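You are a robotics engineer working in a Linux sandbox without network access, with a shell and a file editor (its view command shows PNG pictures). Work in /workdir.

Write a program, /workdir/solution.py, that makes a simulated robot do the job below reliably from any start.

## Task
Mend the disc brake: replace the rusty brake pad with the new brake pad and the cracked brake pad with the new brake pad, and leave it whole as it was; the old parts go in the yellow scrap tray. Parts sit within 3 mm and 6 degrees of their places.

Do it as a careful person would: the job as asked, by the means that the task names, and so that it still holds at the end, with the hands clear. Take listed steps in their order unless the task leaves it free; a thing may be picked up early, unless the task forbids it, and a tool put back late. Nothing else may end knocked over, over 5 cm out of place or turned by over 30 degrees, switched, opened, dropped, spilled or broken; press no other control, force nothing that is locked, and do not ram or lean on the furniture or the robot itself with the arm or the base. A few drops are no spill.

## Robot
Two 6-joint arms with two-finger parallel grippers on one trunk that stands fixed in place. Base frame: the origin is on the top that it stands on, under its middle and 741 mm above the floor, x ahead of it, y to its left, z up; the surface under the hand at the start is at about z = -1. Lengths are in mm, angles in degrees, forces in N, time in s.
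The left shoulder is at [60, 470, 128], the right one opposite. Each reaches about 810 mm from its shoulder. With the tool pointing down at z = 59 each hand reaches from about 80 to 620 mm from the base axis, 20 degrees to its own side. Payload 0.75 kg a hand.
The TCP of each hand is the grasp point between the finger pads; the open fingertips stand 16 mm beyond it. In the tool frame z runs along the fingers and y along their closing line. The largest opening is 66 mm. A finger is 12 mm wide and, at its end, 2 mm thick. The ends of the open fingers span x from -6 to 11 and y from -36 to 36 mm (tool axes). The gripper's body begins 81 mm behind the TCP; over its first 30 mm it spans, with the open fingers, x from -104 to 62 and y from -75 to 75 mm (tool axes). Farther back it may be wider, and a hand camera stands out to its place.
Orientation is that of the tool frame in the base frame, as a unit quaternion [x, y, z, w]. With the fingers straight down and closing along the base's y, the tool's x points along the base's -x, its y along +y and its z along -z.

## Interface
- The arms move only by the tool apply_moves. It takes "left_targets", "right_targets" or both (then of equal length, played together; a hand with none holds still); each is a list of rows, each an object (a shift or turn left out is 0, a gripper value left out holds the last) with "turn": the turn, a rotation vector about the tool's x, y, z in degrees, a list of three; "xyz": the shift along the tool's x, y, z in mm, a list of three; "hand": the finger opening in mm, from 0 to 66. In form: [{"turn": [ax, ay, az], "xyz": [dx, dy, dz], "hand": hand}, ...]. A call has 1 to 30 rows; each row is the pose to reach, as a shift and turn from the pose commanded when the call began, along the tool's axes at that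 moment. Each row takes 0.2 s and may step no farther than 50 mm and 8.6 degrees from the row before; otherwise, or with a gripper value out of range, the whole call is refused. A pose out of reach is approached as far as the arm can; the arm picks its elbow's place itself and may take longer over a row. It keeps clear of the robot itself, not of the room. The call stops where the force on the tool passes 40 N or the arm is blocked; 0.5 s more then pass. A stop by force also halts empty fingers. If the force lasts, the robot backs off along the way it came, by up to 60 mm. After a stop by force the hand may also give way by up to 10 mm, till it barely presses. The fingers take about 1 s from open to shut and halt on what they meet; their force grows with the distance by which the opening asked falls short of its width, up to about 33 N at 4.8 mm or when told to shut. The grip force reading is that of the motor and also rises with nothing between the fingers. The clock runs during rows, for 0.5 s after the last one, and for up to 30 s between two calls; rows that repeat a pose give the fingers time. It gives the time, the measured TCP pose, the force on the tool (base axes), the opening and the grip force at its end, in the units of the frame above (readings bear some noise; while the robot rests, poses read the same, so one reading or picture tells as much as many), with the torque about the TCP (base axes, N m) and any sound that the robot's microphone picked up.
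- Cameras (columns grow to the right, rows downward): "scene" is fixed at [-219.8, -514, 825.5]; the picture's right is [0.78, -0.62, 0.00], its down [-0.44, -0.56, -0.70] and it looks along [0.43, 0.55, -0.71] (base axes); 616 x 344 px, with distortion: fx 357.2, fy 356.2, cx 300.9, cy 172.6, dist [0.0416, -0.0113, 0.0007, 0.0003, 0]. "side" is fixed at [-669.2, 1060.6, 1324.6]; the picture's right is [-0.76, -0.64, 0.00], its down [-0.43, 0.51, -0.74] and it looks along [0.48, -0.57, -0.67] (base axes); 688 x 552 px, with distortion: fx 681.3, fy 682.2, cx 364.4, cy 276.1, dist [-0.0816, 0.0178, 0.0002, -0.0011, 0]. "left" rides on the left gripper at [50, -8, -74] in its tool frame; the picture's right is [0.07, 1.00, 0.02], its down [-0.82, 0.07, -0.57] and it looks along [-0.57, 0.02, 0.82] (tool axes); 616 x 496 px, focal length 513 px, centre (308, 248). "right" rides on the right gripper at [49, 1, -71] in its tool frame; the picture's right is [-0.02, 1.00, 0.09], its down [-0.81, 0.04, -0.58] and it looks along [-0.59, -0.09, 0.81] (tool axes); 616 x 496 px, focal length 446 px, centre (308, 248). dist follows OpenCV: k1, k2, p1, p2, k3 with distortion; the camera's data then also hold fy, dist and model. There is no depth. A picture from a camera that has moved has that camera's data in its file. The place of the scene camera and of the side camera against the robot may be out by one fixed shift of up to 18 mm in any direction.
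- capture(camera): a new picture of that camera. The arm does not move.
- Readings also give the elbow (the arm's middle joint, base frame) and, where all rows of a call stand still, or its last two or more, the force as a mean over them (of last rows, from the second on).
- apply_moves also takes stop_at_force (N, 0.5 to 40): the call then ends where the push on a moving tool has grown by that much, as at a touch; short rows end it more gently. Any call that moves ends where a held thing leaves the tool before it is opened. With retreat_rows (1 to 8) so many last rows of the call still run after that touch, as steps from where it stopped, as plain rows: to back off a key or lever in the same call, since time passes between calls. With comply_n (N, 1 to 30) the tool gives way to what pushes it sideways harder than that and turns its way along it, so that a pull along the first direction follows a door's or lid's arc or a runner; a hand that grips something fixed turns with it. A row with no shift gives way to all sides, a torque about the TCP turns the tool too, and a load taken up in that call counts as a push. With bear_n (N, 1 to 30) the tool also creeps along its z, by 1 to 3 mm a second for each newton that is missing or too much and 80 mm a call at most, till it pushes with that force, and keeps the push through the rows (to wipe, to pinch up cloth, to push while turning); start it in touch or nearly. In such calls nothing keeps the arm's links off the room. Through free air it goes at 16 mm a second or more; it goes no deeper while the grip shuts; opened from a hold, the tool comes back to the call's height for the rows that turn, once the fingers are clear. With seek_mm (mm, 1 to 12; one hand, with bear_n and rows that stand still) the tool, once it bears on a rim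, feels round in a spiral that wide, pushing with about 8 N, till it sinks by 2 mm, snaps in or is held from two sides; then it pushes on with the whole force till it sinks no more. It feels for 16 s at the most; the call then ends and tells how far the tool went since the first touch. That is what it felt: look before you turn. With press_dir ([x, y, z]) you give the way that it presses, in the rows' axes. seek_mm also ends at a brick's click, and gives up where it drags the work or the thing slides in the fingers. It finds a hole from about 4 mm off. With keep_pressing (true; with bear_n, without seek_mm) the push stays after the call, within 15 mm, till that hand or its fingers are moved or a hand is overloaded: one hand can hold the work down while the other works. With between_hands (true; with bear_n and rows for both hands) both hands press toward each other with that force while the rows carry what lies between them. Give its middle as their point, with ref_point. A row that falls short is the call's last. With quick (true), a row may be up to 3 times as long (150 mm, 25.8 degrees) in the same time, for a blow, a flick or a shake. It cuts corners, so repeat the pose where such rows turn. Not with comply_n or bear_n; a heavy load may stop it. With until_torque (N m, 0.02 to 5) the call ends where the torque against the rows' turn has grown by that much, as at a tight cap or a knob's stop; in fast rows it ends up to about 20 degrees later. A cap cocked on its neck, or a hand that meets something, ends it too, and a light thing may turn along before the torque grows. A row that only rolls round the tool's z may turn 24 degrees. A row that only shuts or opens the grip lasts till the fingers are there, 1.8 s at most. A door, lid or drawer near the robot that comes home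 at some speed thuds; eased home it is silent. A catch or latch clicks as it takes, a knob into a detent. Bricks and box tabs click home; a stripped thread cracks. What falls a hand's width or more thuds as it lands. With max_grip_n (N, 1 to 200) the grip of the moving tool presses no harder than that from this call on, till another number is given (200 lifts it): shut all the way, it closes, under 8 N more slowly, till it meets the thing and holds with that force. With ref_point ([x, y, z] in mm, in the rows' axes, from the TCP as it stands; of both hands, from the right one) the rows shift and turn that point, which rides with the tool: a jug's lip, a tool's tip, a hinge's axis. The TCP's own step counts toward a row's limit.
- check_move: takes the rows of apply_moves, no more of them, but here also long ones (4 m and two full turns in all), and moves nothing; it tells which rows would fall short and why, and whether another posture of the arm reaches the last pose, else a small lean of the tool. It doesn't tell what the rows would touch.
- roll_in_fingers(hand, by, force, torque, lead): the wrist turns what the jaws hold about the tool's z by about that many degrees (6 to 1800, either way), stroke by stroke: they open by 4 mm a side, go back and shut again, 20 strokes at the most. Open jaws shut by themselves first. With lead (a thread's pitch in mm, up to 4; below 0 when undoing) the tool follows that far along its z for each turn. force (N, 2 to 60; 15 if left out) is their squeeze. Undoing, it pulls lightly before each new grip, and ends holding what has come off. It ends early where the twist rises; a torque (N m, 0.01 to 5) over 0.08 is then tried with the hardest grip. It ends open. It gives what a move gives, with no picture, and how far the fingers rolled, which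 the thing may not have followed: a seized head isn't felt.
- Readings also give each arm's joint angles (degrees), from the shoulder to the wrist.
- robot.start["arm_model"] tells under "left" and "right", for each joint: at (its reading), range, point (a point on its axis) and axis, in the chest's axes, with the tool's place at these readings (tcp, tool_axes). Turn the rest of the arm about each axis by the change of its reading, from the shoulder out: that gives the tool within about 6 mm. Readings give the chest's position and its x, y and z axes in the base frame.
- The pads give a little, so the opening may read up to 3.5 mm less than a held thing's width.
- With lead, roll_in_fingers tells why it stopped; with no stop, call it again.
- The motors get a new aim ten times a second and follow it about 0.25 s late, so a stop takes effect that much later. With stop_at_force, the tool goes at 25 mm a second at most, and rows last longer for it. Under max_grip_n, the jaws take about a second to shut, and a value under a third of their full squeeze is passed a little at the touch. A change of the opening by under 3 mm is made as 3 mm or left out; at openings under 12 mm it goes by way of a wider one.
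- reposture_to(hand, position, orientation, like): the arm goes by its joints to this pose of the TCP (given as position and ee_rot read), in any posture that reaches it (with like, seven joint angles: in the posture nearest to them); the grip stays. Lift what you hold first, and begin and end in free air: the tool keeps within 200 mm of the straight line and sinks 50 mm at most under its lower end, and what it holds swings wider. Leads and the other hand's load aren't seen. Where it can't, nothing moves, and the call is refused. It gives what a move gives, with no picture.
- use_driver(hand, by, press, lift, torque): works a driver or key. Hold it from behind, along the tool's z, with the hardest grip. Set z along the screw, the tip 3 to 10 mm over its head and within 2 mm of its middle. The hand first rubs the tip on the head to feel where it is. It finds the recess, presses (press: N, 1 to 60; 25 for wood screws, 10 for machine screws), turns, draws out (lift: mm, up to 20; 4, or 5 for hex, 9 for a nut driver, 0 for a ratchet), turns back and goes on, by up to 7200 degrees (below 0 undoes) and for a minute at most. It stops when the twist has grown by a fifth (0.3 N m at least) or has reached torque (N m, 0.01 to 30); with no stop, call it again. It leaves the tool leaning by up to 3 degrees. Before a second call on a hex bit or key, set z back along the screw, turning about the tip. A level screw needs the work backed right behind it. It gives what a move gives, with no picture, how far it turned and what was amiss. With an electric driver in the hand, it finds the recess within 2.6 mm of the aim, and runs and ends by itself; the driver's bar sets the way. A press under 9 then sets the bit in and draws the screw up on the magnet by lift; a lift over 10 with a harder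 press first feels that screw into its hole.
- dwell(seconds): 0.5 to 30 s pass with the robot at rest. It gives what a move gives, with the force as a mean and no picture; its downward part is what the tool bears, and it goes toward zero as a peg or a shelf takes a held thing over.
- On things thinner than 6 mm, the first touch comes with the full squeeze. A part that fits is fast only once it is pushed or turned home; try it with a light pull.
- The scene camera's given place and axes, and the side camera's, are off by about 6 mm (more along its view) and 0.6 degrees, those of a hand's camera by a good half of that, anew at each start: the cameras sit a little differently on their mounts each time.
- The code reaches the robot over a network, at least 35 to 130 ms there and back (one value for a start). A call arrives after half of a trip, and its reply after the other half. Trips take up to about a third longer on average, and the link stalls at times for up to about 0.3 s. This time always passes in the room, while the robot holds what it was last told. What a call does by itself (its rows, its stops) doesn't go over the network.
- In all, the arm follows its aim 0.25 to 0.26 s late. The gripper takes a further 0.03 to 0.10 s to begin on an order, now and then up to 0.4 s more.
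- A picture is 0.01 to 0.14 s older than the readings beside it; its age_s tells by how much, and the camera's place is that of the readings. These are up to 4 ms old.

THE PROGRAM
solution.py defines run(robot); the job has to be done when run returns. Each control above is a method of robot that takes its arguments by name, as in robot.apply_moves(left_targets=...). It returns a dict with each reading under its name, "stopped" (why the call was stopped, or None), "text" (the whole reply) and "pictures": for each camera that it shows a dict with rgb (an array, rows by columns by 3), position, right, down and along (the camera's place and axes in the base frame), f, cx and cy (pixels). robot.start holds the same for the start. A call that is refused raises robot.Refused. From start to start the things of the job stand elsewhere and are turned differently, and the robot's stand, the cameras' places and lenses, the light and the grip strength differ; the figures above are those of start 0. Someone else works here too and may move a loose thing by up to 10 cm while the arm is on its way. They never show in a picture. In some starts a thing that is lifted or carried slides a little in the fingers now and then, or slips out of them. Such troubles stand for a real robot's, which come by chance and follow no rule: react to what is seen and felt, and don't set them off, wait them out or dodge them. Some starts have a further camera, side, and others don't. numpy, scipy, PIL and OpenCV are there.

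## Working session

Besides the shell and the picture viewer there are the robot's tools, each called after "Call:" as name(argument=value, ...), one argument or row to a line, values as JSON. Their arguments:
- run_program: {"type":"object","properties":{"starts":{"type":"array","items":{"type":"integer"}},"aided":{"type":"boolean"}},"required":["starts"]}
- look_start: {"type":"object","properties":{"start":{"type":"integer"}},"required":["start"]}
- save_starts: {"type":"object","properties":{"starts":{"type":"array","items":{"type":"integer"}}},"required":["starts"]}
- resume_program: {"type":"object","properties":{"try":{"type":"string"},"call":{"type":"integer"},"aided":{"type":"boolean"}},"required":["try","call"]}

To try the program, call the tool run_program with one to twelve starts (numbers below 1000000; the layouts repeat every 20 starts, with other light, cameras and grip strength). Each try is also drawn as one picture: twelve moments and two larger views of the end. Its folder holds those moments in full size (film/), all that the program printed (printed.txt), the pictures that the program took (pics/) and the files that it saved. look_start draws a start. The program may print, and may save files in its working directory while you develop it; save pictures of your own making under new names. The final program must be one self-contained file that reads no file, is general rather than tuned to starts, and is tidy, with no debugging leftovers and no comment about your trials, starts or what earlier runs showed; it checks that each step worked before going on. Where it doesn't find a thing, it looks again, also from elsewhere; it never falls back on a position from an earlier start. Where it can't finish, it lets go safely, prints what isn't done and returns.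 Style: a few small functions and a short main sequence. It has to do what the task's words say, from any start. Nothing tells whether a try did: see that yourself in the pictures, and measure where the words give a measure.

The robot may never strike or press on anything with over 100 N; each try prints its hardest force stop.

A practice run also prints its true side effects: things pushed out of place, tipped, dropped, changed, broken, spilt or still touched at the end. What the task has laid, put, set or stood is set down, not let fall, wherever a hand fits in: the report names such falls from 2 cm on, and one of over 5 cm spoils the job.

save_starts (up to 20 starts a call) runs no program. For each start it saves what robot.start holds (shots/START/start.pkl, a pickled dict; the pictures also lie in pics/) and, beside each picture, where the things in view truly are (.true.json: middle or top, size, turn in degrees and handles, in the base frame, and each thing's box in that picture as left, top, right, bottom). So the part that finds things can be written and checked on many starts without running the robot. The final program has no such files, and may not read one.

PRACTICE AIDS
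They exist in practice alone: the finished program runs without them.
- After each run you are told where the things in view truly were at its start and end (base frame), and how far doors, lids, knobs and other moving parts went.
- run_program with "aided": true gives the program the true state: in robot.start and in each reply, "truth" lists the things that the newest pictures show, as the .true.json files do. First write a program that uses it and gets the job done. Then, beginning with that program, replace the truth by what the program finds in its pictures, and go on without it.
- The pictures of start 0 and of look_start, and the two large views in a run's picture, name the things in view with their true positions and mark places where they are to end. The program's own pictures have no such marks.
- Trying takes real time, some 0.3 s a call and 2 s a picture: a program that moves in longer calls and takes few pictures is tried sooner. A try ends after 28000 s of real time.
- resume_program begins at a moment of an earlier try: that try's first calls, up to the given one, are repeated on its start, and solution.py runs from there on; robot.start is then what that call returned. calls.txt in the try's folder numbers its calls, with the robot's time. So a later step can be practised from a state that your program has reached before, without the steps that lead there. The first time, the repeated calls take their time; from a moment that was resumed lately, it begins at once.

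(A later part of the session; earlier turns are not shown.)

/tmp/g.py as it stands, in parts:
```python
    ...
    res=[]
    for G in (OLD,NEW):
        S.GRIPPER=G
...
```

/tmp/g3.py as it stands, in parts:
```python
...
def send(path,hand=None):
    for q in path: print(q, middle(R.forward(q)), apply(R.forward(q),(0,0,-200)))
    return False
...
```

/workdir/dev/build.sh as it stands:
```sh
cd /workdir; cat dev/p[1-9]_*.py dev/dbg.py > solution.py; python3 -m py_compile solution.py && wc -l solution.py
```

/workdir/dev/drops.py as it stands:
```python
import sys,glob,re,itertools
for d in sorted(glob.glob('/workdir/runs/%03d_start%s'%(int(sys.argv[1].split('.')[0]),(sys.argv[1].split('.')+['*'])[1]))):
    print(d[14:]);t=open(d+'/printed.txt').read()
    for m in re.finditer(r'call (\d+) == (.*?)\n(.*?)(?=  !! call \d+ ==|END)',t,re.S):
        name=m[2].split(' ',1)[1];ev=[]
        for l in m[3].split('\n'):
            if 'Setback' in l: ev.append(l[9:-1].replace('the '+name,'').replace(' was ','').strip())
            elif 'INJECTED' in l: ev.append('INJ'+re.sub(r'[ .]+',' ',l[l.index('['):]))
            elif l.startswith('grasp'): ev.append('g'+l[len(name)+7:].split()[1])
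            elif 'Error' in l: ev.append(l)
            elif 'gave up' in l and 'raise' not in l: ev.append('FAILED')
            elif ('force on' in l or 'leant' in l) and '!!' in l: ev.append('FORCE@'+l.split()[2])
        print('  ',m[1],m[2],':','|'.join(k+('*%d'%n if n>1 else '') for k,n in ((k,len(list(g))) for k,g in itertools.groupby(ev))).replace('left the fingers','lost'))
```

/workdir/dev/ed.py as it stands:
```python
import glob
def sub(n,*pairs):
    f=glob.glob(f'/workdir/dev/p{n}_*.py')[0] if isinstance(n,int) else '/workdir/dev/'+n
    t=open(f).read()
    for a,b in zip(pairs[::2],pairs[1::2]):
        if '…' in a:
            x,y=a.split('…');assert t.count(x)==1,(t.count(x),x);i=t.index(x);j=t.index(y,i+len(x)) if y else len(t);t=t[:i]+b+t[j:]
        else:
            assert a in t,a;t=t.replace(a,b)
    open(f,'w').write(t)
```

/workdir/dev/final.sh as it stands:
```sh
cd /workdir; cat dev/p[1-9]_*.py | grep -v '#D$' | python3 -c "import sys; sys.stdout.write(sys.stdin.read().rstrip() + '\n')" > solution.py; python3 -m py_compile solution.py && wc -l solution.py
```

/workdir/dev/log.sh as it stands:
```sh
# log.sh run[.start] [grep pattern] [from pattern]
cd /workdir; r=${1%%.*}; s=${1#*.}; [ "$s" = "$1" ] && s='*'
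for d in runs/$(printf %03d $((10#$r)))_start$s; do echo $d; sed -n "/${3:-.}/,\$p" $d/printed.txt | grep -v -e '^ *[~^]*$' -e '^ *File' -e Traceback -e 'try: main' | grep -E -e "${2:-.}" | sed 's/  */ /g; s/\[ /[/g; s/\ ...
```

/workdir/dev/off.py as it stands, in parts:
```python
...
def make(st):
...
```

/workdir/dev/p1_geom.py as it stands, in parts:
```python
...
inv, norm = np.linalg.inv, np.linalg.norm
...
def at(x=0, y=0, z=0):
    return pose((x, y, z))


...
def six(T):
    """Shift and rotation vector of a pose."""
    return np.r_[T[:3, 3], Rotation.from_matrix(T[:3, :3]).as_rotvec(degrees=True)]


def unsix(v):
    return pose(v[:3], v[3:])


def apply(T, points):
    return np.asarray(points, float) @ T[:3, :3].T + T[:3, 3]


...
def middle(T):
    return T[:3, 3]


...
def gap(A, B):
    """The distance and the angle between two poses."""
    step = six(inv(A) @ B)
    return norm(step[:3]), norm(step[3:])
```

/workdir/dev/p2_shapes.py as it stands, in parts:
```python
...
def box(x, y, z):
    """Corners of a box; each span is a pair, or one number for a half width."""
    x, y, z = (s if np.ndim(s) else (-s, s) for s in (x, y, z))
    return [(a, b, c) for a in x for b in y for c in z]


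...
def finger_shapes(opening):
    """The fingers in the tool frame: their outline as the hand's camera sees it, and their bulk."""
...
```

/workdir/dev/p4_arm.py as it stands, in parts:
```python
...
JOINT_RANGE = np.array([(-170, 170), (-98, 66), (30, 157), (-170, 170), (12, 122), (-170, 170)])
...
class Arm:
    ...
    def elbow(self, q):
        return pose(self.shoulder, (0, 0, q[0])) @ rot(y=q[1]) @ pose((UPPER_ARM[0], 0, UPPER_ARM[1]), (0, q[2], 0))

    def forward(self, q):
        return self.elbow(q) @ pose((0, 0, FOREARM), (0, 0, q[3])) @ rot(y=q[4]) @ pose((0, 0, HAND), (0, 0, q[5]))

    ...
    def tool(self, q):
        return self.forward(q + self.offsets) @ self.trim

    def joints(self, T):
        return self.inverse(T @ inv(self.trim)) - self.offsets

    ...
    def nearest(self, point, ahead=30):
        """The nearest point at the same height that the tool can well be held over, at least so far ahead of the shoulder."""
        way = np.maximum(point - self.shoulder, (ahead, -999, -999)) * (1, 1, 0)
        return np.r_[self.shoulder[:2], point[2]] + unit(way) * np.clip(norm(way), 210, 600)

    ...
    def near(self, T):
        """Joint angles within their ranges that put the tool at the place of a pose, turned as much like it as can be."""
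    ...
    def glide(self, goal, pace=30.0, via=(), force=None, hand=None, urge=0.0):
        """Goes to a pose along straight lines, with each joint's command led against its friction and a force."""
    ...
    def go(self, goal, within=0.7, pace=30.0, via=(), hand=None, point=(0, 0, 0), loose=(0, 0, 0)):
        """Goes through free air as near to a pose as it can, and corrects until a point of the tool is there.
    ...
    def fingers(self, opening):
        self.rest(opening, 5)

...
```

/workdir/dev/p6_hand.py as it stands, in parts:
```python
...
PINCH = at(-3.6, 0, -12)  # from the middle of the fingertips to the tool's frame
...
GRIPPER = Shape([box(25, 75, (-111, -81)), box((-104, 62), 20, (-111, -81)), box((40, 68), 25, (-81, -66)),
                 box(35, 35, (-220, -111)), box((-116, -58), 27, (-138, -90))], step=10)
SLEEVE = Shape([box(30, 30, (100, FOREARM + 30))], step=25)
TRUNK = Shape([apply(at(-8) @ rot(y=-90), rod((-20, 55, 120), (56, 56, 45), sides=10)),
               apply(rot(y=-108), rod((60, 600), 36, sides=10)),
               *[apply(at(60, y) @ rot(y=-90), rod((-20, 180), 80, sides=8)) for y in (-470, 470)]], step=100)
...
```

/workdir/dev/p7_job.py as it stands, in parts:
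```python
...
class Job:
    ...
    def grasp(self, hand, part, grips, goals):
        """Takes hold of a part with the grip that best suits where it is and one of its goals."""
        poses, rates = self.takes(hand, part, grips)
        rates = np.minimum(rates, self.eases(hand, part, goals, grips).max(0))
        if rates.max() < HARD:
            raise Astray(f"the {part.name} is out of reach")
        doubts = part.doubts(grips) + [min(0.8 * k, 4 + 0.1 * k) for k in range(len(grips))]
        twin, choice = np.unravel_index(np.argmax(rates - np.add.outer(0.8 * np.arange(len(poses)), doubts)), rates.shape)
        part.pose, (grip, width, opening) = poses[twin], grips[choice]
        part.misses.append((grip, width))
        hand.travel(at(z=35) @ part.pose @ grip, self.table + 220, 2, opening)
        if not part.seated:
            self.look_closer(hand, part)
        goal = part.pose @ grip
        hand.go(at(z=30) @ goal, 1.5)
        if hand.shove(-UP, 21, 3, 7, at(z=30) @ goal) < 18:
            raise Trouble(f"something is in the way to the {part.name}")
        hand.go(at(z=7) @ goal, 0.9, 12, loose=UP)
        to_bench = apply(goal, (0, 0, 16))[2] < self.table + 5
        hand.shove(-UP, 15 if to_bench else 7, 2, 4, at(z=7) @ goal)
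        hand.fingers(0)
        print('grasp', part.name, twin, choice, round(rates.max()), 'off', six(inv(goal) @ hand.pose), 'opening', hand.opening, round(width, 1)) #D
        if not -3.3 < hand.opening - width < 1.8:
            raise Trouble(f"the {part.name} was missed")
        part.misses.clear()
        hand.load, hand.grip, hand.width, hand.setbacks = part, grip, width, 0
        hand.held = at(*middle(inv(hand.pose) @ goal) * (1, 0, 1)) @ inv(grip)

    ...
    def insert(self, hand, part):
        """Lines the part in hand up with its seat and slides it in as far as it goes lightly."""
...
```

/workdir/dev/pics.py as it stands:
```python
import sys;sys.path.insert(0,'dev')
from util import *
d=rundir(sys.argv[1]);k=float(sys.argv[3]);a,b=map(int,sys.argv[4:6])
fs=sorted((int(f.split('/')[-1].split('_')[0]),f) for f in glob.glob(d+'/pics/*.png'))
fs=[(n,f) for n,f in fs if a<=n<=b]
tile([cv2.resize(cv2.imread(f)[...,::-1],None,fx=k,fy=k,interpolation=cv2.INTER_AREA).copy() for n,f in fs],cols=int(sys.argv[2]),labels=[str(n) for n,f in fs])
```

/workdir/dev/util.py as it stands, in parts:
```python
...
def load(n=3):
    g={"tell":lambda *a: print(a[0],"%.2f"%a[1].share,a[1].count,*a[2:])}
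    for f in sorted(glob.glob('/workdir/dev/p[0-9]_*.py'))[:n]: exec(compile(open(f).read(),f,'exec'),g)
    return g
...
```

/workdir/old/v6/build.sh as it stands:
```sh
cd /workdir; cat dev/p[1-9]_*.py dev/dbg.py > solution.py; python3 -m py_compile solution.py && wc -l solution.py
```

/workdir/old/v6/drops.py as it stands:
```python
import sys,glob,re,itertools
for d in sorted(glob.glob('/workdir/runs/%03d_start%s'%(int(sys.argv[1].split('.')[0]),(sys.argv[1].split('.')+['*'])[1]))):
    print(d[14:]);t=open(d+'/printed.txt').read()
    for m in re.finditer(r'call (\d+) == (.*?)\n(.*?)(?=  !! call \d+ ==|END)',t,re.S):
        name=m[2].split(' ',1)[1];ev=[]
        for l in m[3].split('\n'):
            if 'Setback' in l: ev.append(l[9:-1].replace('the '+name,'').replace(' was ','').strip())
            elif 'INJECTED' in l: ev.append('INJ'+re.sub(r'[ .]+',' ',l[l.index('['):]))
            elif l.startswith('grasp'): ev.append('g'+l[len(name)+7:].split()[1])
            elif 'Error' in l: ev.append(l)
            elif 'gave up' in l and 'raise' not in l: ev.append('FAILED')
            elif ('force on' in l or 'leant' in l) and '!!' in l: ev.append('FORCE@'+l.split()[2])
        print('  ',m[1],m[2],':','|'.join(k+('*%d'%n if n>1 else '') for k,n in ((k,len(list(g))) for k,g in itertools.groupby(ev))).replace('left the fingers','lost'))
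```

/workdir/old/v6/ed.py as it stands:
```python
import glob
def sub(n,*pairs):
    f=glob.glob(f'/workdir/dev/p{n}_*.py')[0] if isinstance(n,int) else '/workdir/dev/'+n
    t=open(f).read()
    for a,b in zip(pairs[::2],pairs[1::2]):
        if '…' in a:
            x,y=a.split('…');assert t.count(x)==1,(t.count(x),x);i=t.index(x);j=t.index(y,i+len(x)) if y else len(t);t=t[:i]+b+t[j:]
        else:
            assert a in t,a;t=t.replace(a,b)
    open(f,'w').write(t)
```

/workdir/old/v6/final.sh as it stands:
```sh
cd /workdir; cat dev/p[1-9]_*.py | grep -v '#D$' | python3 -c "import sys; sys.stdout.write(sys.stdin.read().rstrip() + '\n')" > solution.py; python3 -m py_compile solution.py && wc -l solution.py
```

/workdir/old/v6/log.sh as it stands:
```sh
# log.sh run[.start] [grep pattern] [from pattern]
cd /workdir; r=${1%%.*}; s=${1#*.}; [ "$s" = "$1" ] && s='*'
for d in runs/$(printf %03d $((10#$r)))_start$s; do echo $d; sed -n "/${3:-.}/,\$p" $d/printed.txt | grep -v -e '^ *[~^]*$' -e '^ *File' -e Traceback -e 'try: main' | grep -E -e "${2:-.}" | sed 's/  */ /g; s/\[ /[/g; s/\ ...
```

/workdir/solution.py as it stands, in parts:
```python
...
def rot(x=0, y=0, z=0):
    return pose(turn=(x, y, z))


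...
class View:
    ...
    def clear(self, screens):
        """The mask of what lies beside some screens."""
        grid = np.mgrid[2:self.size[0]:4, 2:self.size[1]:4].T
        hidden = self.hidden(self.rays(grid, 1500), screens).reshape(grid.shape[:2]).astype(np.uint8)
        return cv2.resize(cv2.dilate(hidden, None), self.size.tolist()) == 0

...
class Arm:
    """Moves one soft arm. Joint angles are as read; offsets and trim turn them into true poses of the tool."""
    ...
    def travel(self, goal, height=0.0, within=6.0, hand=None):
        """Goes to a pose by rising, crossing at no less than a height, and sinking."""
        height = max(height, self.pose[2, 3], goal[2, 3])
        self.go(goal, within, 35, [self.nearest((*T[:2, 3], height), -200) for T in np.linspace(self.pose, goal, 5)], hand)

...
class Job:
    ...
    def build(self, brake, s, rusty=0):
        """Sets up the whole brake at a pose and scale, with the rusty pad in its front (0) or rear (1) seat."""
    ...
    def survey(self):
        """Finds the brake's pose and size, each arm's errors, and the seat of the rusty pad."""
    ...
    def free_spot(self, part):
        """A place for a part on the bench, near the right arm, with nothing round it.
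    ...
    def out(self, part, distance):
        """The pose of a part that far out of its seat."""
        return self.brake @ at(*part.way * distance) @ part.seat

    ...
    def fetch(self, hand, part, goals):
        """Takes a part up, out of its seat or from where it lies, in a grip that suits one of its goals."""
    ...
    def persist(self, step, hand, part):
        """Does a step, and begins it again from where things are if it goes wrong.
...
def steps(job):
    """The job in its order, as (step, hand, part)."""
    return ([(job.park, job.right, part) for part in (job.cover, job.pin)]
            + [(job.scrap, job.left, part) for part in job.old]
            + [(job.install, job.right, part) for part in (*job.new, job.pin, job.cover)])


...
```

View /workdir/pics/a.png

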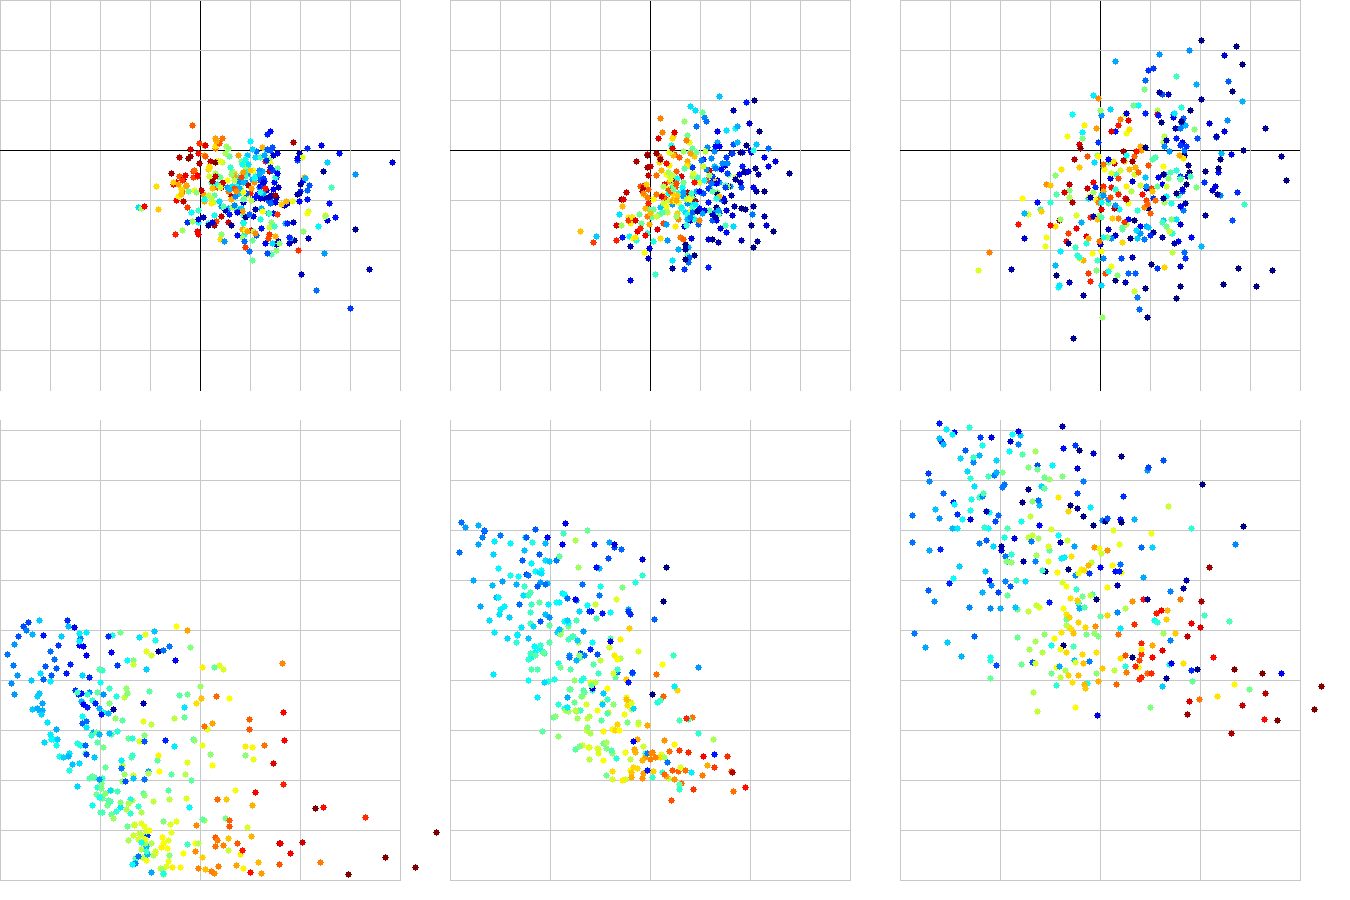

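```bash
cd /workdir && cat > /tmp/p2.py <<'E'
import sys,re; sys.path.insert(0,'/workdir/dev')
from off import *
job,th,s=make(14); R=job.right
B=pickle.load(open('/tmp/B.pkl','rb'))
rows=[]
for T in B:
    sets=[apply(T,GRIPPER.points),apply(T,finger_shapes(20.)[1].points),apply(R.elbow(R.joints(T)),SLEEVE.points)]
    P=np.vstack(sets); d=np.min([(P@pl[:,:3].T+pl[:,3]).max(1) for pl in TRUNK.planes],axis=0); k=d.argmin()
    rows.append(np.r_[d[k],P[k],apply(inv(T),P[k]),k>=len(sets[0])+len(sets[1]),norm(apply(T,(0,0,-200))-R.chest)])
rows=np.array(rows)
print(np.percentile(rows[:,0],[0,5,25,50,75,95,100]), np.percentile(rows[:,-1],[0,5,25]))
for z in range(0,400,40):
    m=(rows[:,3]>=z)&(rows[:,3]<z+40)
    if m.any(): print(z,m.sum(),np.percentile(rows[m,0],[0,25,50,75,100]))
for name,m in dict(sleeve=rows[:,7]>0,finger=rows[:,6]>-63,tail=(rows[:,4]<-57)&(rows[:,7]==0),cam=(rows[:,4]>39)&(rows[:,7]==0),rail=(abs(rows[:,5])>50)&(rows[:,7]==0)&(rows[:,6]<-63),neck=(rows[:,6]<-139)&(rows[:,7]==0)).items():
    if m.any(): print(name,m.sum(),np.percentile(rows[m,0],[0,25,50,75,100]))
E
python3 /tmp/p2.py
```

```text
[-33. -21. -12.  -5.   3.  11.  13.] [ 80. 112. 158.]
0 7 [-0.  3.  3.  5.  8.]
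40 26 [-33. -14. -11.  -3.   5.]
80 111 [-32. -16. -12.  -8.   7.]
120 28 [-26. -10.  -1.   4.  13.]
160 34 [-33.  -6.   1.   7.  13.]
200 41 [-22.  -6.  -2.   6.  13.]
240 38 [-19.  -7.   1.   7.  13.]
280 37 [-18.  -1.   3.   7.  13.]
320 20 [-19. -10.   1.   5.  13.]
360 4 [-15.  -8.  -4.  -2.  -1.]
sleeve 2 [-2. -2. -1. -1. -1.]
finger 110 [-19. -11.  -3.   4.  13.]
tail 92 [-33. -13.  -5.   2.  13.]
cam 55 [-33. -18.  -9.  -4.  13.]
rail 79 [-26.  -9.  -0.   7.  13.]
neck 7 [-19. -15. -14.  -1.   2.]
```

```bash
cd /workdir && cat dev/p1_geom.py && grep -n "via\|\.glide(" dev/p*.py
```

```text
"""Mends a disc brake: cover off, pin out, old pads to the tray, new pads in, pin in, cover on.

Poses are 4 x 4 matrices, lengths mm, angles degrees. The brake's frame has its origin in the middle
of the caliper's top, x along the pin from head to tip, and z up.
"""
import contextlib
import functools
import time

import cv2
import numpy as np
from scipy.optimize import least_squares
from scipy.spatial import ConvexHull
from scipy.spatial.transform import Rotation

inv, norm = np.linalg.inv, np.linalg.norm


# ---------------------------------------------------------------- poses

def pose(shift=(0, 0, 0), turn=(0, 0, 0)):
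    T = np.eye(4)
    T[:3, :3] = cv2.Rodrigues(np.radians(np.array(turn, float)))[0]
    T[:3, 3] = shift
    return T


def at(x=0, y=0, z=0):
    return pose((x, y, z))


def rot(x=0, y=0, z=0):
    return pose(turn=(x, y, z))


def six(T):
    """Shift and rotation vector of a pose."""
    return np.r_[T[:3, 3], Rotation.from_matrix(T[:3, :3]).as_rotvec(degrees=True)]


def unsix(v):
    return pose(v[:3], v[3:])


def apply(T, points):
    return np.asarray(points, float) @ T[:3, :3].T + T[:3, 3]


def unit(v):
    return v / np.maximum(norm(v, axis=-1, keepdims=True), 1e-9)


def middle(T):
    return T[:3, 3]


def bearing(v):
    return np.degrees(np.arctan2(v[1], v[0]))


def gap(A, B):
    """The distance and the angle between two poses."""
    step = six(inv(A) @ B)
    return norm(step[:3]), norm(step[3:])


dev/p4_arm.py:127:    def glide(self, goal, pace=30.0, via=(), force=None, hand=None, urge=0.0):
dev/p4_arm.py:129:        points = np.array([middle(self.pose), *via, middle(goal)])
dev/p4_arm.py:151:    def go(self, goal, within=0.7, pace=30.0, via=(), hand=None, point=(0, 0, 0), loose=(0, 0, 0)):
dev/p4_arm.py:160:            if not self.glide(goal, pace, () if k else via, hand=hand, urge=urge):
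dev/p4_arm.py:191:            self.glide(at(*way * ahead) @ start, step / 2 + 0.1, force=way * force)
```

```bash
cd /workdir/dev && cat > /tmp/e.py <<'E'
from ed import sub
sub(1,'''    return norm(step[:3]), norm(step[3:])
''','''    return norm(step[:3]), norm(step[3:])


def moved(T, point):
    return at(*point - middle(T)) @ T


def between(A, B, pace, turn):
    """Poses that lead from one pose to another, in steps of at most that length and angle."""
    n, step = int(max(np.divide(gap(A, B), (pace, turn)))) + 1, six(inv(A) @ B)
    return [A @ unsix(step * k / n) for k in range(1, n + 1)]


def wrapped(angle):
    return (angle + 180) % 360 - 180
''')
sub(4,'''            last, step = poses[-1], six(…        for first in range(1, len(poses), 20)''','''            poses += between(poses[-1], self.forward(q), 45, 8)
''','''            q = q + (self.joints(at(*middle(T - self.tool(q))) @ self.tool(q)) - q + 180) % 360 - 180
''','''            q = q + wrapped(self.joints(moved(self.tool(q), middle(T))) - q)
''','''        """Goes to a pose along straight lines…        way, commands = np.zeros(6), []''','''        """Goes to a pose, with each joint's command led against its friction and a force.

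        On a way through other poses, it backs off from where it is stopped.
        """
        start, stops = self.q, [self.pose, *via, goal]
        path = [self.near(T) for leg in zip(stops, stops[1:]) for T in between(*leg, pace, 7)]
''','''        if went and force is None:
''','''        if via and not went:
            self.send(commands[:norm(path - self.q, axis=1).argmin()][:-7:-1])
        if went and force is None:
''','((n > 1) |','((len(path) > 1) |','''by rising, crossing at no less''','''by rising, crossing and turning at no less''',
'''        self.go(goal, within, 35, [self.nearest(…
    def rest(''','''        places = [self.nearest((*T[:2, 3], height), -200) for T in np.linspace(self.pose, goal, 5)]
        ends = [q + wrapped(self.near(moved(self.tool(q), place)) - q) for q, place in zip((self.q, self.near(goal)), places[::4])]
        turns = np.clip(np.linspace(*ends, 5), *JOINT_RANGE.T)
        self.go(goal, within, 35, [moved(self.tool(q), place) for q, place in zip(turns, places)], hand)
''')
sub(6,'self.go(at(z=15) @ self.pose @ at(z=-35), 8, 12)','self.glide(at(z=15) @ self.pose @ at(z=-35), 12)')
sub(7,'''        points = np.r_[body, fingers[::3], apply(hand.elbow(hand.joints(T)), SLEEVE.points), [middle(T @ inv(PINCH))] * 6]
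''','''        tips = apply(T, [*box((-3, 10), opening / 2 + 4, (7, 10)), *[middle(inv(PINCH))] * 6])
        points = np.r_[body, fingers[::3], tips, apply(hand.elbow(hand.joints(T)), SLEEVE.points)]
''')
E
PYTHONPATH=. python3 /tmp/e.py && bash final.sh; cd ..; sed -i 's/^NEW=.*/NEW=OLD/; s/print(st,\[(i,a,b).*/print(st,res[0],flush=True)/; s/for G in (OLD,NEW)/for G in (OLD,)/' /tmp/g.py; python3 /tmp/g.py | tr -d ' '; python3 dev/pics.py 049.158 8 0.27 170 400
```

```text
1326 solution.py
0[(0,0,5),(0,0,5),(0,0,5),(0,1,5),(0,0,5),(0,1,5),(0,0,5),(5,5,5,2,5,5),(5,-18,5,-31,-30,5)]
1[(0,0,5),(0,0,5),(0,0,5),(0,1,5),(0,0,5),(0,1,5),(0,0,5),(5,5,5,5,5,5),(5,-16,5,-27,-27,5)]
2[(0,0,5),(0,0,5),(0,0,5),(0,1,5),(0,2,5),(0,6,5),(0,7,5),(5,5,5,5,5,5),(5,-1,5,-29,-32,5)]
3[(0,0,5),(0,1,5),(0,0,5),(0,1,5),(0,0,5),(0,1,5),(0,0,5),(5,5,5,2,5,5),(5,-19,5,-25,-25,5)]
4[(0,0,5),(0,0,5),(0,0,5),(0,1,5),(0,0,5),(0,7,5),(0,0,5),(5,5,5,2,5,5),(5,-19,5,-32,-31,5)]
5[(0,0,5),(0,0,5),(0,0,5),(0,3,5),(0,4,5),(0,1,5),(0,0,5),(5,5,5,2,5,5),(5,-3,5,-34,-33,5)]
6[(0,0,5),(0,0,5),(0,0,5),(0,1,5),(0,0,5),(0,1,5),(0,0,5),(5,5,5,5,5,5),(5,-18,5,-24,-24,5)]
7[(0,0,5),(0,0,5),(0,0,5),(0,1,5),(0,0,5),(0,1,5),(0,0,5),(5,5,5,2,5,5),(5,-19,5,-33,-32,5)]
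8[(0,0,5),(0,1,5),(0,0,5),(0,1,5),(0,0,5),(0,3,5),(0,0,5),(5,5,5,-4,2,5),(5,-19,5,-24,-24,5)]
9[(0,0,5),(0,1,5),(0,0,5),(0,1,5),(0,0,5),(0,1,5),(0,0,5),(5,5,5,2,5,5),(5,-19,5,-30,-30,5)]
10[(0,0,5),(0,0,5),(0,0,5),(0,1,5),(0,0,5),(0,1,5),(0,0,5),(5,5,5,2,5,5),(5,-18,5,-30,-29,5)]
11[(0,0,5),(0,0,5),(0,0,5),(0,1,5),(0,2,5),(0,1,5),(0,0,5),(5,5,5,2,5,5),(5,-18,5,-29,-29,5)]
12[(0,0,5),(0,0,5),(0,0,5),(0,1,5),(0,0,5),(0,7,5),(0,0,5),(5,5,5,2,5,5),(5,-19,5,-33,-33,5)]
13[(0,0,5),(0,1,5),(0,0,5),(0,1,5),(0,0,5),(0,3,5),(0,0,5),(5,5,5,2,5,5),(5,-19,5,-22,-22,5)]
14[(0,0,5),(0,0,5),(0,0,5),(0,1,5),(0,0,5),(0,1,5),(0,0,5),(5,5,5,5,5,-16),(5,-17,5,-31,-30,5)]
15[(0,0,5),(0,0,5),(0,0,5),(0,1,5),(0,0,5),(0,1,5),(0,0,5),(5,5,5,5,5,5),(5,-14,5,-24,-23,5)]
16[(0,0,5),(0,0,5),(0,0,5),(0,1,5),(0,0,5),(0,7,5),(0,0,5),(5,5,5,5,5,5),(5,-19,5,-32,-32,5)]
17[(0,0,5),(0,0,5),(0,0,5),(0,1,5),(0,0,5),(0,1,5),(0,0,5),(5,5,5,2,5,5),(5,-19,5,-25,-25,5)]
18[(0,0,5),(0,0,5),(0,0,5),(0,3,5),(0,4,5),(0,1,5),(0,0,5),(5,5,5,-4,2,5),(5,0,5,-23,-24,5)]
19[(0,0,5),(0,1,5),(0,0,5),(0,1,5),(0,0,5),(0,1,5),(0,0,5),(5,5,5,5,5,5),(5,-19,5,-26,-26,5)]
```

View /workdir/pics/a.png

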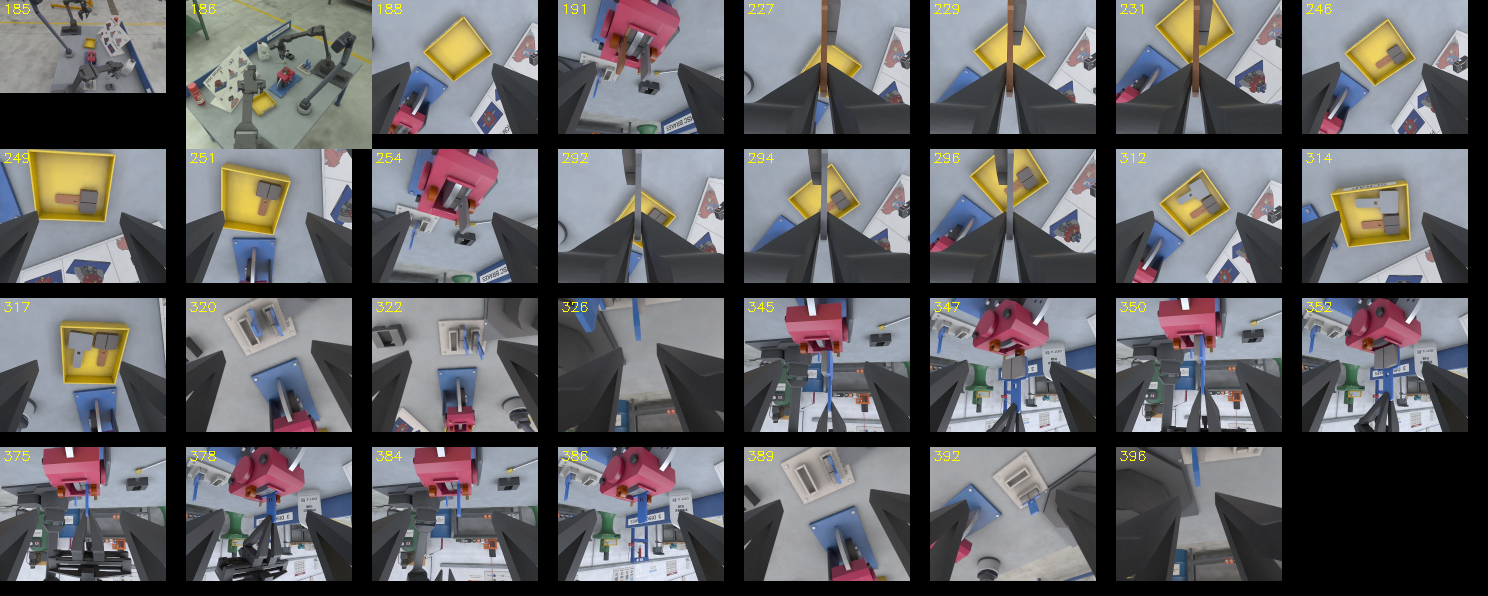

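```bash
cd /workdir && cat > dev/loop.py <<'E'

# test aid: lets a part fall near the brake again and again, to exercise the recovery
def main(robot):
    job = Job(robot); job.survey(); R = job.right
    rng = np.random.default_rng(int(robot.start['pictures']['left']['rgb'].sum()) + SALT)
    S = steps(job)
    for s in S[:dict(cover=0, pin=1, pad=2)[WHAT]]: job.persist(*s)
    part = dict(cover=job.cover, pin=job.pin, pad=job.new[0])[WHAT]
    goals = [job.out(part, part.tight - 4)]
    def take(hand, part): job.fetch(hand, part, goals)
    job.free_spot(part); job.persist(take, R, part)
    for k in range(COUNT):
        print('  !! call', robot.n, '== drop', part.name)
        before = at(z=45) @ job.out(part, part.depth + 25) @ inv(R.held)
        far = R.nearest(np.r_[R.shoulder[:2] + (rng.uniform(200, 380), rng.uniform(-40, 200)), before[2, 3]])
        t = max(rng.uniform(*SPAN), 0)
        T = moved(rot(z=t * rng.uniform(-110, 110)) @ before, middle(before) * (1 - t) + far * t)
        def lose(hand, part):
            if PLAN:
                PLAN.clear(); R.travel(T)
                path = [R.q + R.lag.mean(0) + rng.normal(size=6) * (.7, .7, .7, 2, 2, 3)] * 3
                Arm.send(R, path, min(R.opening + 16, 66)); Arm.send(R, path * 2, 0)
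                print('  !! call', robot.n, 'INJECTED', part.name, middle(R.pose).round()); R.send(path[:1])
            take(hand, part)
        PLAN = [1]
        job.persist(lose, R, part)
E
cat > dev/lbuild.sh <<'E'
cd /workdir; bash dev/build.sh; cat dev/loop.py >> solution.py; echo "SALT, WHAT, COUNT, SPAN = $1" >> solution.py; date
E
bash dev/lbuild.sh "0,'pin',7,(-0.05,0.4)"
```

```text
1386 solution.py
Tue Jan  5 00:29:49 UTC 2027
```

Call:
run_program(
  starts=[1000,1002,1005,1010,1012,1014,1016,1018],
  aided=true,
)

```text
start 1000: the program ran to its end; ended at 1164 s after 507 calls; force stops 6, the hardest at 64 N; side effects: none; picture: runs/055_start1000/film.png
truly, at the start (base frame, mm): new brake pad middle [168.0, -274.0, 54.0], turned -79.0 degrees; new brake pad middle [224.0, -263.0, 54.0], turned -79.0 degrees; pad pin middle [157.0, -11.0, 144.0], turned -79.0 degrees; pad cover middle [167.0, -9.0, 151.0], turned -79.0 degrees; rusty brake pad middle [155.0, -11.0, 142.0], turned -79.0 degrees; cracked brake pad middle [180.0, -7.0, 142.0], turned 101.0 degrees; yellow scrap tray top [112.0, 254.0, 3.0], turned -76.0 degrees; leaflet middle [378.0, 395.0, 126.0], turned -80.0 degrees; brake cleaner can middle [506.0, 663.0, 108.0], turned -51.0 degrees; hydraulic fluid bottle middle [611.0, -87.0, 103.0], turned -53.0 degrees; scrap tray middle [112.0, 254.0, 16.0], turned -76.0 degrees
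truly, at the end (base frame, mm): new brake pad middle [168.0, -274.0, 54.0], turned -79.0 degrees; new brake pad middle [224.0, -263.0, 54.0], turned -79.0 degrees; pad pin middle [114.0, -33.0, 16.0], turned -164.0 degrees; pad cover middle [432.0, -419.0, 15.0], turned 178.0 degrees; rusty brake pad middle [155.0, -11.0, 142.0], turned -79.0 degrees; cracked brake pad middle [180.0, -7.0, 142.0], turned 101.0 degrees; yellow scrap tray top [112.0, 254.0, 3.0], turned -76.0 degrees; scrap tray middle [112.0, 254.0, 16.0], turned -76.0 degrees; leaflet middle [378.0, 395.0, 126.0], turned -80.0 degrees

start 1002: the program ran to its end; ended at 909 s after 481 calls; force stops 0; side effects: brake pin is still touched; picture: runs/055_start1002/film.png
truly, at the start (base frame, mm): new brake pad middle [118.0, -339.0, 47.0], turned -105.0 degrees; new brake pad middle [172.0, -353.0, 47.0], turned -105.0 degrees; pad pin middle [221.0, -97.0, 135.0], turned -105.0 degrees; pad cover middle [231.0, -100.0, 142.0], turned -105.0 degrees; rusty brake pad middle [220.0, -97.0, 133.0], turned -105.0 degrees; cracked brake pad middle [243.0, -103.0, 133.0], turned 75.0 degrees; yellow scrap tray top [270.0, 185.0, -2.0], turned -110.0 degrees; scrap tray middle [270.0, 185.0, 10.0], turned -110.0 degrees; hydraulic fluid bottle middle [628.0, -245.0, 94.0], turned -39.0 degrees; leaflet middle [600.0, 133.0, 133.0], turned -103.0 degrees
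truly, at the end (base frame, mm): new brake pad middle [118.0, -339.0, 47.0], turned -105.0 degrees; new brake pad middle [172.0, -353.0, 47.0], turned -105.0 degrees; pad pin middle [101.0, -176.0, 33.0], turned 86.0 degrees; pad cover middle [440.0, -404.0, 10.0], turned -179.0 degrees; rusty brake pad middle [219.0, -97.0, 133.0], turned -105.0 degrees; cracked brake pad middle [243.0, -103.0, 133.0], turned 75.0 degrees; yellow scrap tray top [270.0, 185.0, -2.0], turned -110.0 degrees; scrap tray middle [270.0, 185.0, 10.0], turned -110.0 degrees

start 1005: the program ran to its end; ended at 860 s after 452 calls; force stops 0; side effects: brake pin is still touched; picture: runs/055_start1005/film.png
truly, at the start (base frame, mm): new brake pad middle [176.0, -358.0, 52.0], turned -99.0 degrees; new brake pad middle [233.0, -368.0, 52.0], turned -99.0 degrees; pad pin middle [254.0, -108.0, 144.0], turned -99.0 degrees; pad cover middle [265.0, -110.0, 151.0], turned -99.0 degrees; rusty brake pad middle [253.0, -108.0, 141.0], turned -99.0 degrees; cracked brake pad middle [278.0, -112.0, 141.0], turned 81.0 degrees; yellow scrap tray top [294.0, 150.0, 1.0], turned -103.0 degrees; hydraulic fluid bottle middle [659.0, -329.0, 101.0], turned -129.0 degrees; scrap tray middle [294.0, 150.0, 14.0], turned -103.0 degrees
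truly, at the end (base frame, mm): new brake pad middle [176.0, -358.0, 52.0], turned -99.0 degrees; new brake pad middle [233.0, -368.0, 52.0], turned -99.0 degrees; pad pin middle [138.0, -27.0, 25.0], turned -125.0 degrees; pad cover middle [403.0, -417.0, 13.0], turned 178.0 degrees; rusty brake pad middle [253.0, -108.0, 141.0], turned -99.0 degrees; cracked brake pad middle [278.0, -112.0, 141.0], turned 81.0 degrees; yellow scrap tray top [294.0, 150.0, 1.0], turned -103.0 degrees; scrap tray middle [294.0, 150.0, 14.0], turned -103.0 degrees

start 1010: the program ran to its end; ended at 1067 s after 569 calls; force stops 0; side effects: brake pin is still touched; picture: runs/055_start1010/film.png
truly, at the start (base frame, mm): new brake pad middle [191.0, -258.0, 55.0], turned -82.0 degrees; new brake pad middle [249.0, -250.0, 55.0], turned -82.0 degrees; pad pin middle [192.0, 4.0, 147.0], turned -82.0 degrees; pad cover middle [203.0, 6.0, 154.0], turned -82.0 degrees; rusty brake pad middle [191.0, 4.0, 145.0], turned -82.0 degrees; cracked brake pad middle [216.0, 8.0, 145.0], turned 98.0 degrees; yellow scrap tray top [172.0, 268.0, 3.0], turned -91.0 degrees; leaflet middle [493.0, 394.0, 123.0], turned -77.0 degrees; brake cleaner can middle [501.0, 705.0, 102.0], turned -58.0 degrees; scrap tray middle [172.0, 268.0, 16.0], turned -91.0 degrees; hydraulic fluid bottle middle [623.0, -17.0, 102.0], turned -105.0 degrees
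truly, at the end (base frame, mm): new brake pad middle [191.0, -258.0, 55.0], turned -82.0 degrees; new brake pad middle [249.0, -250.0, 55.0], turned -82.0 degrees; pad pin middle [47.0, -58.0, 35.0], turned -45.0 degrees; pad cover middle [438.0, -390.0, 16.0], turned 179.0 degrees; rusty brake pad middle [191.0, 4.0, 145.0], turned -82.0 degrees; cracked brake pad middle [216.0, 8.0, 145.0], turned 98.0 degrees; yellow scrap tray top [172.0, 268.0, 3.0], turned -91.0 degrees; scrap tray middle [172.0, 268.0, 16.0], turned -91.0 degrees; leaflet middle [493.0, 394.0, 123.0], turned -77.0 degrees

start 1012: the program ran to its end; ended at 1137 s after 635 calls; force stops 0; side effects: brake pin is still touched; picture: runs/055_start1012/film.png
truly, at the start (base frame, mm): new brake pad middle [148.0, -272.0, 49.0], turned -103.0 degrees; new brake pad middle [205.0, -285.0, 49.0], turned -103.0 degrees; pad pin middle [245.0, -27.0, 140.0], turned -103.0 degrees; pad cover middle [256.0, -30.0, 147.0], turned -103.0 degrees; rusty brake pad middle [244.0, -27.0, 138.0], turned -103.0 degrees; cracked brake pad middle [268.0, -33.0, 138.0], turned 77.0 degrees; yellow scrap tray top [314.0, 250.0, -3.0], turned -96.0 degrees; scrap tray middle [314.0, 250.0, 10.0], turned -96.0 degrees; hydraulic fluid bottle middle [635.0, -224.0, 109.0], turned -96.0 degrees
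truly, at the end (base frame, mm): new brake pad middle [148.0, -272.0, 49.0], turned -103.0 degrees; new brake pad middle [205.0, -285.0, 49.0], turned -103.0 degrees; pad pin middle [95.0, -15.0, 25.0], turned 4.0 degrees; pad cover middle [419.0, -426.0, 10.0], turned 179.0 degrees; rusty brake pad middle [244.0, -27.0, 138.0], turned -103.0 degrees; cracked brake pad middle [268.0, -33.0, 138.0], turned 77.0 degrees; yellow scrap tray top [314.0, 250.0, -3.0], turned -96.0 degrees; scrap tray middle [314.0, 250.0, 10.0], turned -96.0 degrees; leaflet middle [529.0, 128.0, 119.0], turned -92.0 degrees

start 1014: the program ran to its end; ended at 1399 s after 536 calls; force stops 0; side effects: none; picture: runs/055_start1014/film.png
truly, at the start (base frame, mm): new brake pad middle [168.0, -267.0, 44.0], turned -87.0 degrees; new brake pad middle [203.0, -270.0, 44.0], turned -85.0 degrees; pad pin middle [191.0, -6.0, 132.0], turned -87.0 degrees; pad cover middle [201.0, -5.0, 138.0], turned -87.0 degrees; rusty brake pad middle [189.0, -6.0, 129.0], turned -87.0 degrees; cracked brake pad middle [213.0, -4.0, 129.0], turned 93.0 degrees; yellow scrap tray top [189.0, 274.0, -6.0], turned -82.0 degrees; leaflet middle [394.0, 287.0, 124.0], turned -84.0 degrees; scrap tray middle [189.0, 274.0, 7.0], turned -82.0 degrees; hydraulic fluid bottle middle [653.0, -120.0, 92.0], turned -67.0 degrees
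truly, at the end (base frame, mm): new brake pad middle [168.0, -267.0, 44.0], turned -87.0 degrees; new brake pad middle [203.0, -270.0, 44.0], turned -85.0 degrees; pad pin middle [-53.0, -44.0, -5.0], turned 169.0 degrees; pad cover middle [400.0, -450.0, 6.0], turned 179.0 degrees; rusty brake pad middle [189.0, -6.0, 129.0], turned -87.0 degrees; cracked brake pad middle [213.0, -4.0, 129.0], turned 93.0 degrees; yellow scrap tray top [189.0, 274.0, -6.0], turned -82.0 degrees; leaflet middle [394.0, 287.0, 124.0], turned -84.0 degrees; scrap tray middle [189.0, 274.0, 7.0], turned -82.0 degrees; hydraulic fluid bottle middle [653.0, -120.0, 92.0], turned -67.0 degrees

start 1016: the program ran to its end; ended at 865 s after 463 calls; force stops 0; side effects: brake pin is still touched; picture: runs/055_start1016/film.png
truly, at the start (base frame, mm): new brake pad middle [173.0, -246.0, 53.0], turned -101.0 degrees; new brake pad middle [209.0, -256.0, 53.0], turned -101.0 degrees; pad pin middle [261.0, 1.0, 142.0], turned -101.0 degrees; pad cover middle [272.0, -1.0, 149.0], turned -101.0 degrees; rusty brake pad middle [260.0, 1.0, 139.0], turned -101.0 degrees; cracked brake pad middle [284.0, -3.0, 139.0], turned 79.0 degrees; yellow scrap tray top [319.0, 286.0, 2.0], turned -104.0 degrees; scrap tray middle [319.0, 286.0, 16.0], turned -104.0 degrees; leaflet middle [543.0, 201.0, 129.0], turned -108.0 degrees; hydraulic fluid bottle middle [618.0, -181.0, 105.0], turned -111.0 degrees
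truly, at the end (base frame, mm): new brake pad middle [173.0, -247.0, 53.0], turned -102.0 degrees; new brake pad middle [209.0, -257.0, 53.0], turned -102.0 degrees; pad pin middle [164.0, 191.0, 27.0], turned -145.0 degrees; pad cover middle [405.0, -410.0, 14.0], turned 178.0 degrees; rusty brake pad middle [260.0, 1.0, 139.0], turned -101.0 degrees; cracked brake pad middle [284.0, -3.0, 139.0], turned 79.0 degrees; yellow scrap tray top [319.0, 286.0, 2.0], turned -104.0 degrees; scrap tray middle [319.0, 286.0, 16.0], turned -104.0 degrees; leaflet middle [543.0, 201.0, 129.0], turned -108.0 degrees

start 1018: the program ran to its end; ended at 870 s after 434 calls; force stops 0; side effects: brake pin is still touched; picture: runs/055_start1018/film.png
truly, at the start (base frame, mm): new brake pad middle [195.0, -373.0, 49.0], turned -94.0 degrees; new brake pad middle [231.0, -392.0, 49.0], turned -96.0 degrees; pad pin middle [251.0, -117.0, 143.0], turned -94.0 degrees; pad cover middle [263.0, -117.0, 150.0], turned -94.0 degrees; rusty brake pad middle [250.0, -117.0, 140.0], turned -94.0 degrees; cracked brake pad middle [276.0, -118.0, 140.0], turned 86.0 degrees; yellow scrap tray top [283.0, 164.0, -4.0], turned -104.0 degrees; hydraulic fluid bottle middle [628.0, -256.0, 95.0], turned -124.0 degrees; brake cleaner can middle [679.0, 452.0, 100.0], turned -85.0 degrees; scrap tray middle [283.0, 164.0, 10.0], turned -104.0 degrees
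truly, at the end (base frame, mm): new brake pad middle [195.0, -373.0, 49.0], turned -94.0 degrees; new brake pad middle [231.0, -392.0, 49.0], turned -96.0 degrees; pad pin middle [99.0, -171.0, 25.0], turned -152.0 degrees; pad cover middle [429.0, -424.0, 8.0], turned -180.0 degrees; rusty brake pad middle [250.0, -117.0, 140.0], turned -94.0 degrees; cracked brake pad middle [276.0, -118.0, 140.0], turned 86.0 degrees; yellow scrap tray top [283.0, 164.0, -4.0], turned -104.0 degrees; scrap tray middle [283.0, 164.0, 10.0], turned -104.0 degrees; leaflet middle [568.0, 176.0, 131.0], turned -77.0 degrees
```

```bash
cd /workdir && python3 dev/drops.py 55 | sed 's/ drop pad pin ://; s/|lost//; s/something is in the way to/WAY/g' | awk '/^[0-9]/{printf "\n%s:",$0;next}{printf "%s",$0}'; echo; bash dev/log.sh 55 '!! (go left|slack|beyond)|short|blocked|force' | cut -c1-110 | awk '/^runs/{n=0} ++n<12'
```

```text
055_start1000:   142 INJ[ 136 -114 198 ]|g1   182 INJ[ 120 -122 201 ]|g0   225 INJ[ 135 -127 198 ]|g0   274 INJ[ 45 -32 197 ]|FORCE@297|the right armstopped|FORCE@316|the right armstopped|FORCE@337|the right armstopped|FORCE@357|the right armstopped|is out of reach|not found|FORCE@429|the right armstopped|is out of reach|not found|FORCE@497|the right armstopped|the left armstopped|FAILED
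055_start1002:   149 INJ[118 -71 183 ]|the right armstopped|g7|missed|g1   245 INJ[ 169 -134 192 ]|g0   284 INJ[ 162 -178 183 ]|g0   330 lost|g0   361 INJ[ 165 -157 193 ]|g0   407 lost|g0   442 INJ[ 165 -142 186 ]|g0
055_start1005:   146 INJ[ 172 -134 210 ]|g0   190 INJ[ 163 -121 204 ]|g0   240 INJ[ 229 -202 198 ]|g0   282 INJ[ 194 -179 195 ]|g1   325 INJ[ 189 -185 189 ]|g0   367 INJ[ 200 -208 208 ]|g1   405 INJ[ 162 -135 198 ]|g0
055_start1010:   197 INJ[ 84 -8 209 ]|g3   242 INJ[101 -52 193 ]|g2   283 INJ[148 -97 213 ]|g0   321 INJ[135 -64 195 ]|g2   395 INJ[ 89 -43 188 ]|g15|g0   481 INJ[141 -96 209 ]|g0   526 INJ[ 89 -27 187 ]|g0
055_start1012:   137 INJ[130 -25 188 ]|g0   178 INJ[ 180 -111 197 ]|g0   231 INJ[ 175 -112 199 ]|g0   273 INJ[158 -58 189 ]|g2   317 INJ[ 201 -188 194 ]|g0   352 INJ[156 -46 189 ]|g2|lost|g2|missed|not found|is out of reach|g12|lost|g0|lost|g0   574 INJ[162 -58 191 ]|g2
055_start1014:   152 INJ[124 -74 192 ]|g0   194 INJ[124 -68 190 ]|not found*11|FAILED
055_start1016:   147 INJ[172 -32 204 ]|g0   193 lost|g8   225 INJ[131 5 204 ]|g2   269 INJ[174 -29 193 ]|g8   320 INJ[217 -87 199 ]|g1   367 INJ[130 18 201 ]|g0   416 INJ[165 4 197 ]|g3
055_start1018:   139 INJ[ 142 -108 190 ]|g1   178 INJ[ 140 -114 193 ]|g0   216 INJ[ 154 -147 195 ]|g0   261 INJ[ 218 -202 198 ]|g0   306 INJ[ 143 -122 193 ]|g0   343 INJ[ 231 -226 193 ]|g0   388 INJ[ 185 -237 191 ]|g0
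runs/055_start1000
 !! call 297 stopped in row 5 (right hand): the force on the tool passed its limit at 48 N (the reading 
 !! slack 297 [78.2 3.8]
 !! call 316 stopped in row 10 (right hand): the force on the tool passed its limit at 40 N (the readin 
 !! slack 316 [89.2 7.7]
 !! call 337 stopped in row 4 (right hand): the force on the tool passed its limit at 40 N (the reading 
 !! slack 337 [70.2 6.5]
 !! beyond range [93 16.3 105 -24.9 54.1 -178.4]
 !! call 357 stopped in row 8 (right hand): the force on the tool passed its limit at 64 N (the reading 
 !! slack 357 [77.8 6.5]
 !! call 429 stopped in row 5 (right hand): the force on the tool passed its limit at 49 N (the reading 
runs/055_start1002
 !! beyond range [99.3 15.2 124.1 -77.3 48.7 181.7]
 !! beyond range [99.5 16.1 124 -77.7 49 -177.3]
 !! call 174 time_s: 272.9 | left_position: [208.1, 272.4, 328.8] | left_ee_rot: [0.405, 0.909, -0.074, 0.067]
 !! slack 174 [2.5 11.3]
 !! slack 331 [82.2 91.8]
 !! slack 408 [226.4 30.9]
runs/055_start1005
runs/055_start1010
 !! slack 67 [3.5 0.4]
runs/055_start1012
 !! go left [0.9 -1 -3.2] 0.43427119303117084
 !! slack 402 [17.4 2]
 !! beyond range [93.8 68.6 11 11.2 110.2 -39.7]
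 !! beyond range [93.8 69 11 11.1 109.8 -39.9]
 !! beyond range [93.8 71.1 11 11 107.7 -40.4]
 !! slack 515 [9 1.9]
 !! slack 546 [8.4 1.4]
runs/055_start1014
runs/055_start1016
 !! slack 194 [43.3 87.3]
 !! go left [-1 -1 -4.6] 0.5568303554429196
runs/055_start1018
```

```bash
cd /workdir && python3 dev/pics.py 055.1014 6 0.4 215 275 && cp pics/a.png pics/b.png; python3 dev/pics.py 055.1000 6 0.4 305 440; bash dev/log.sh 55.1014 'recog|confirm' 'INJECTED pad pin .124 -68' | head -20 | cut -c1-170
```

```text
runs/055_start1014
```

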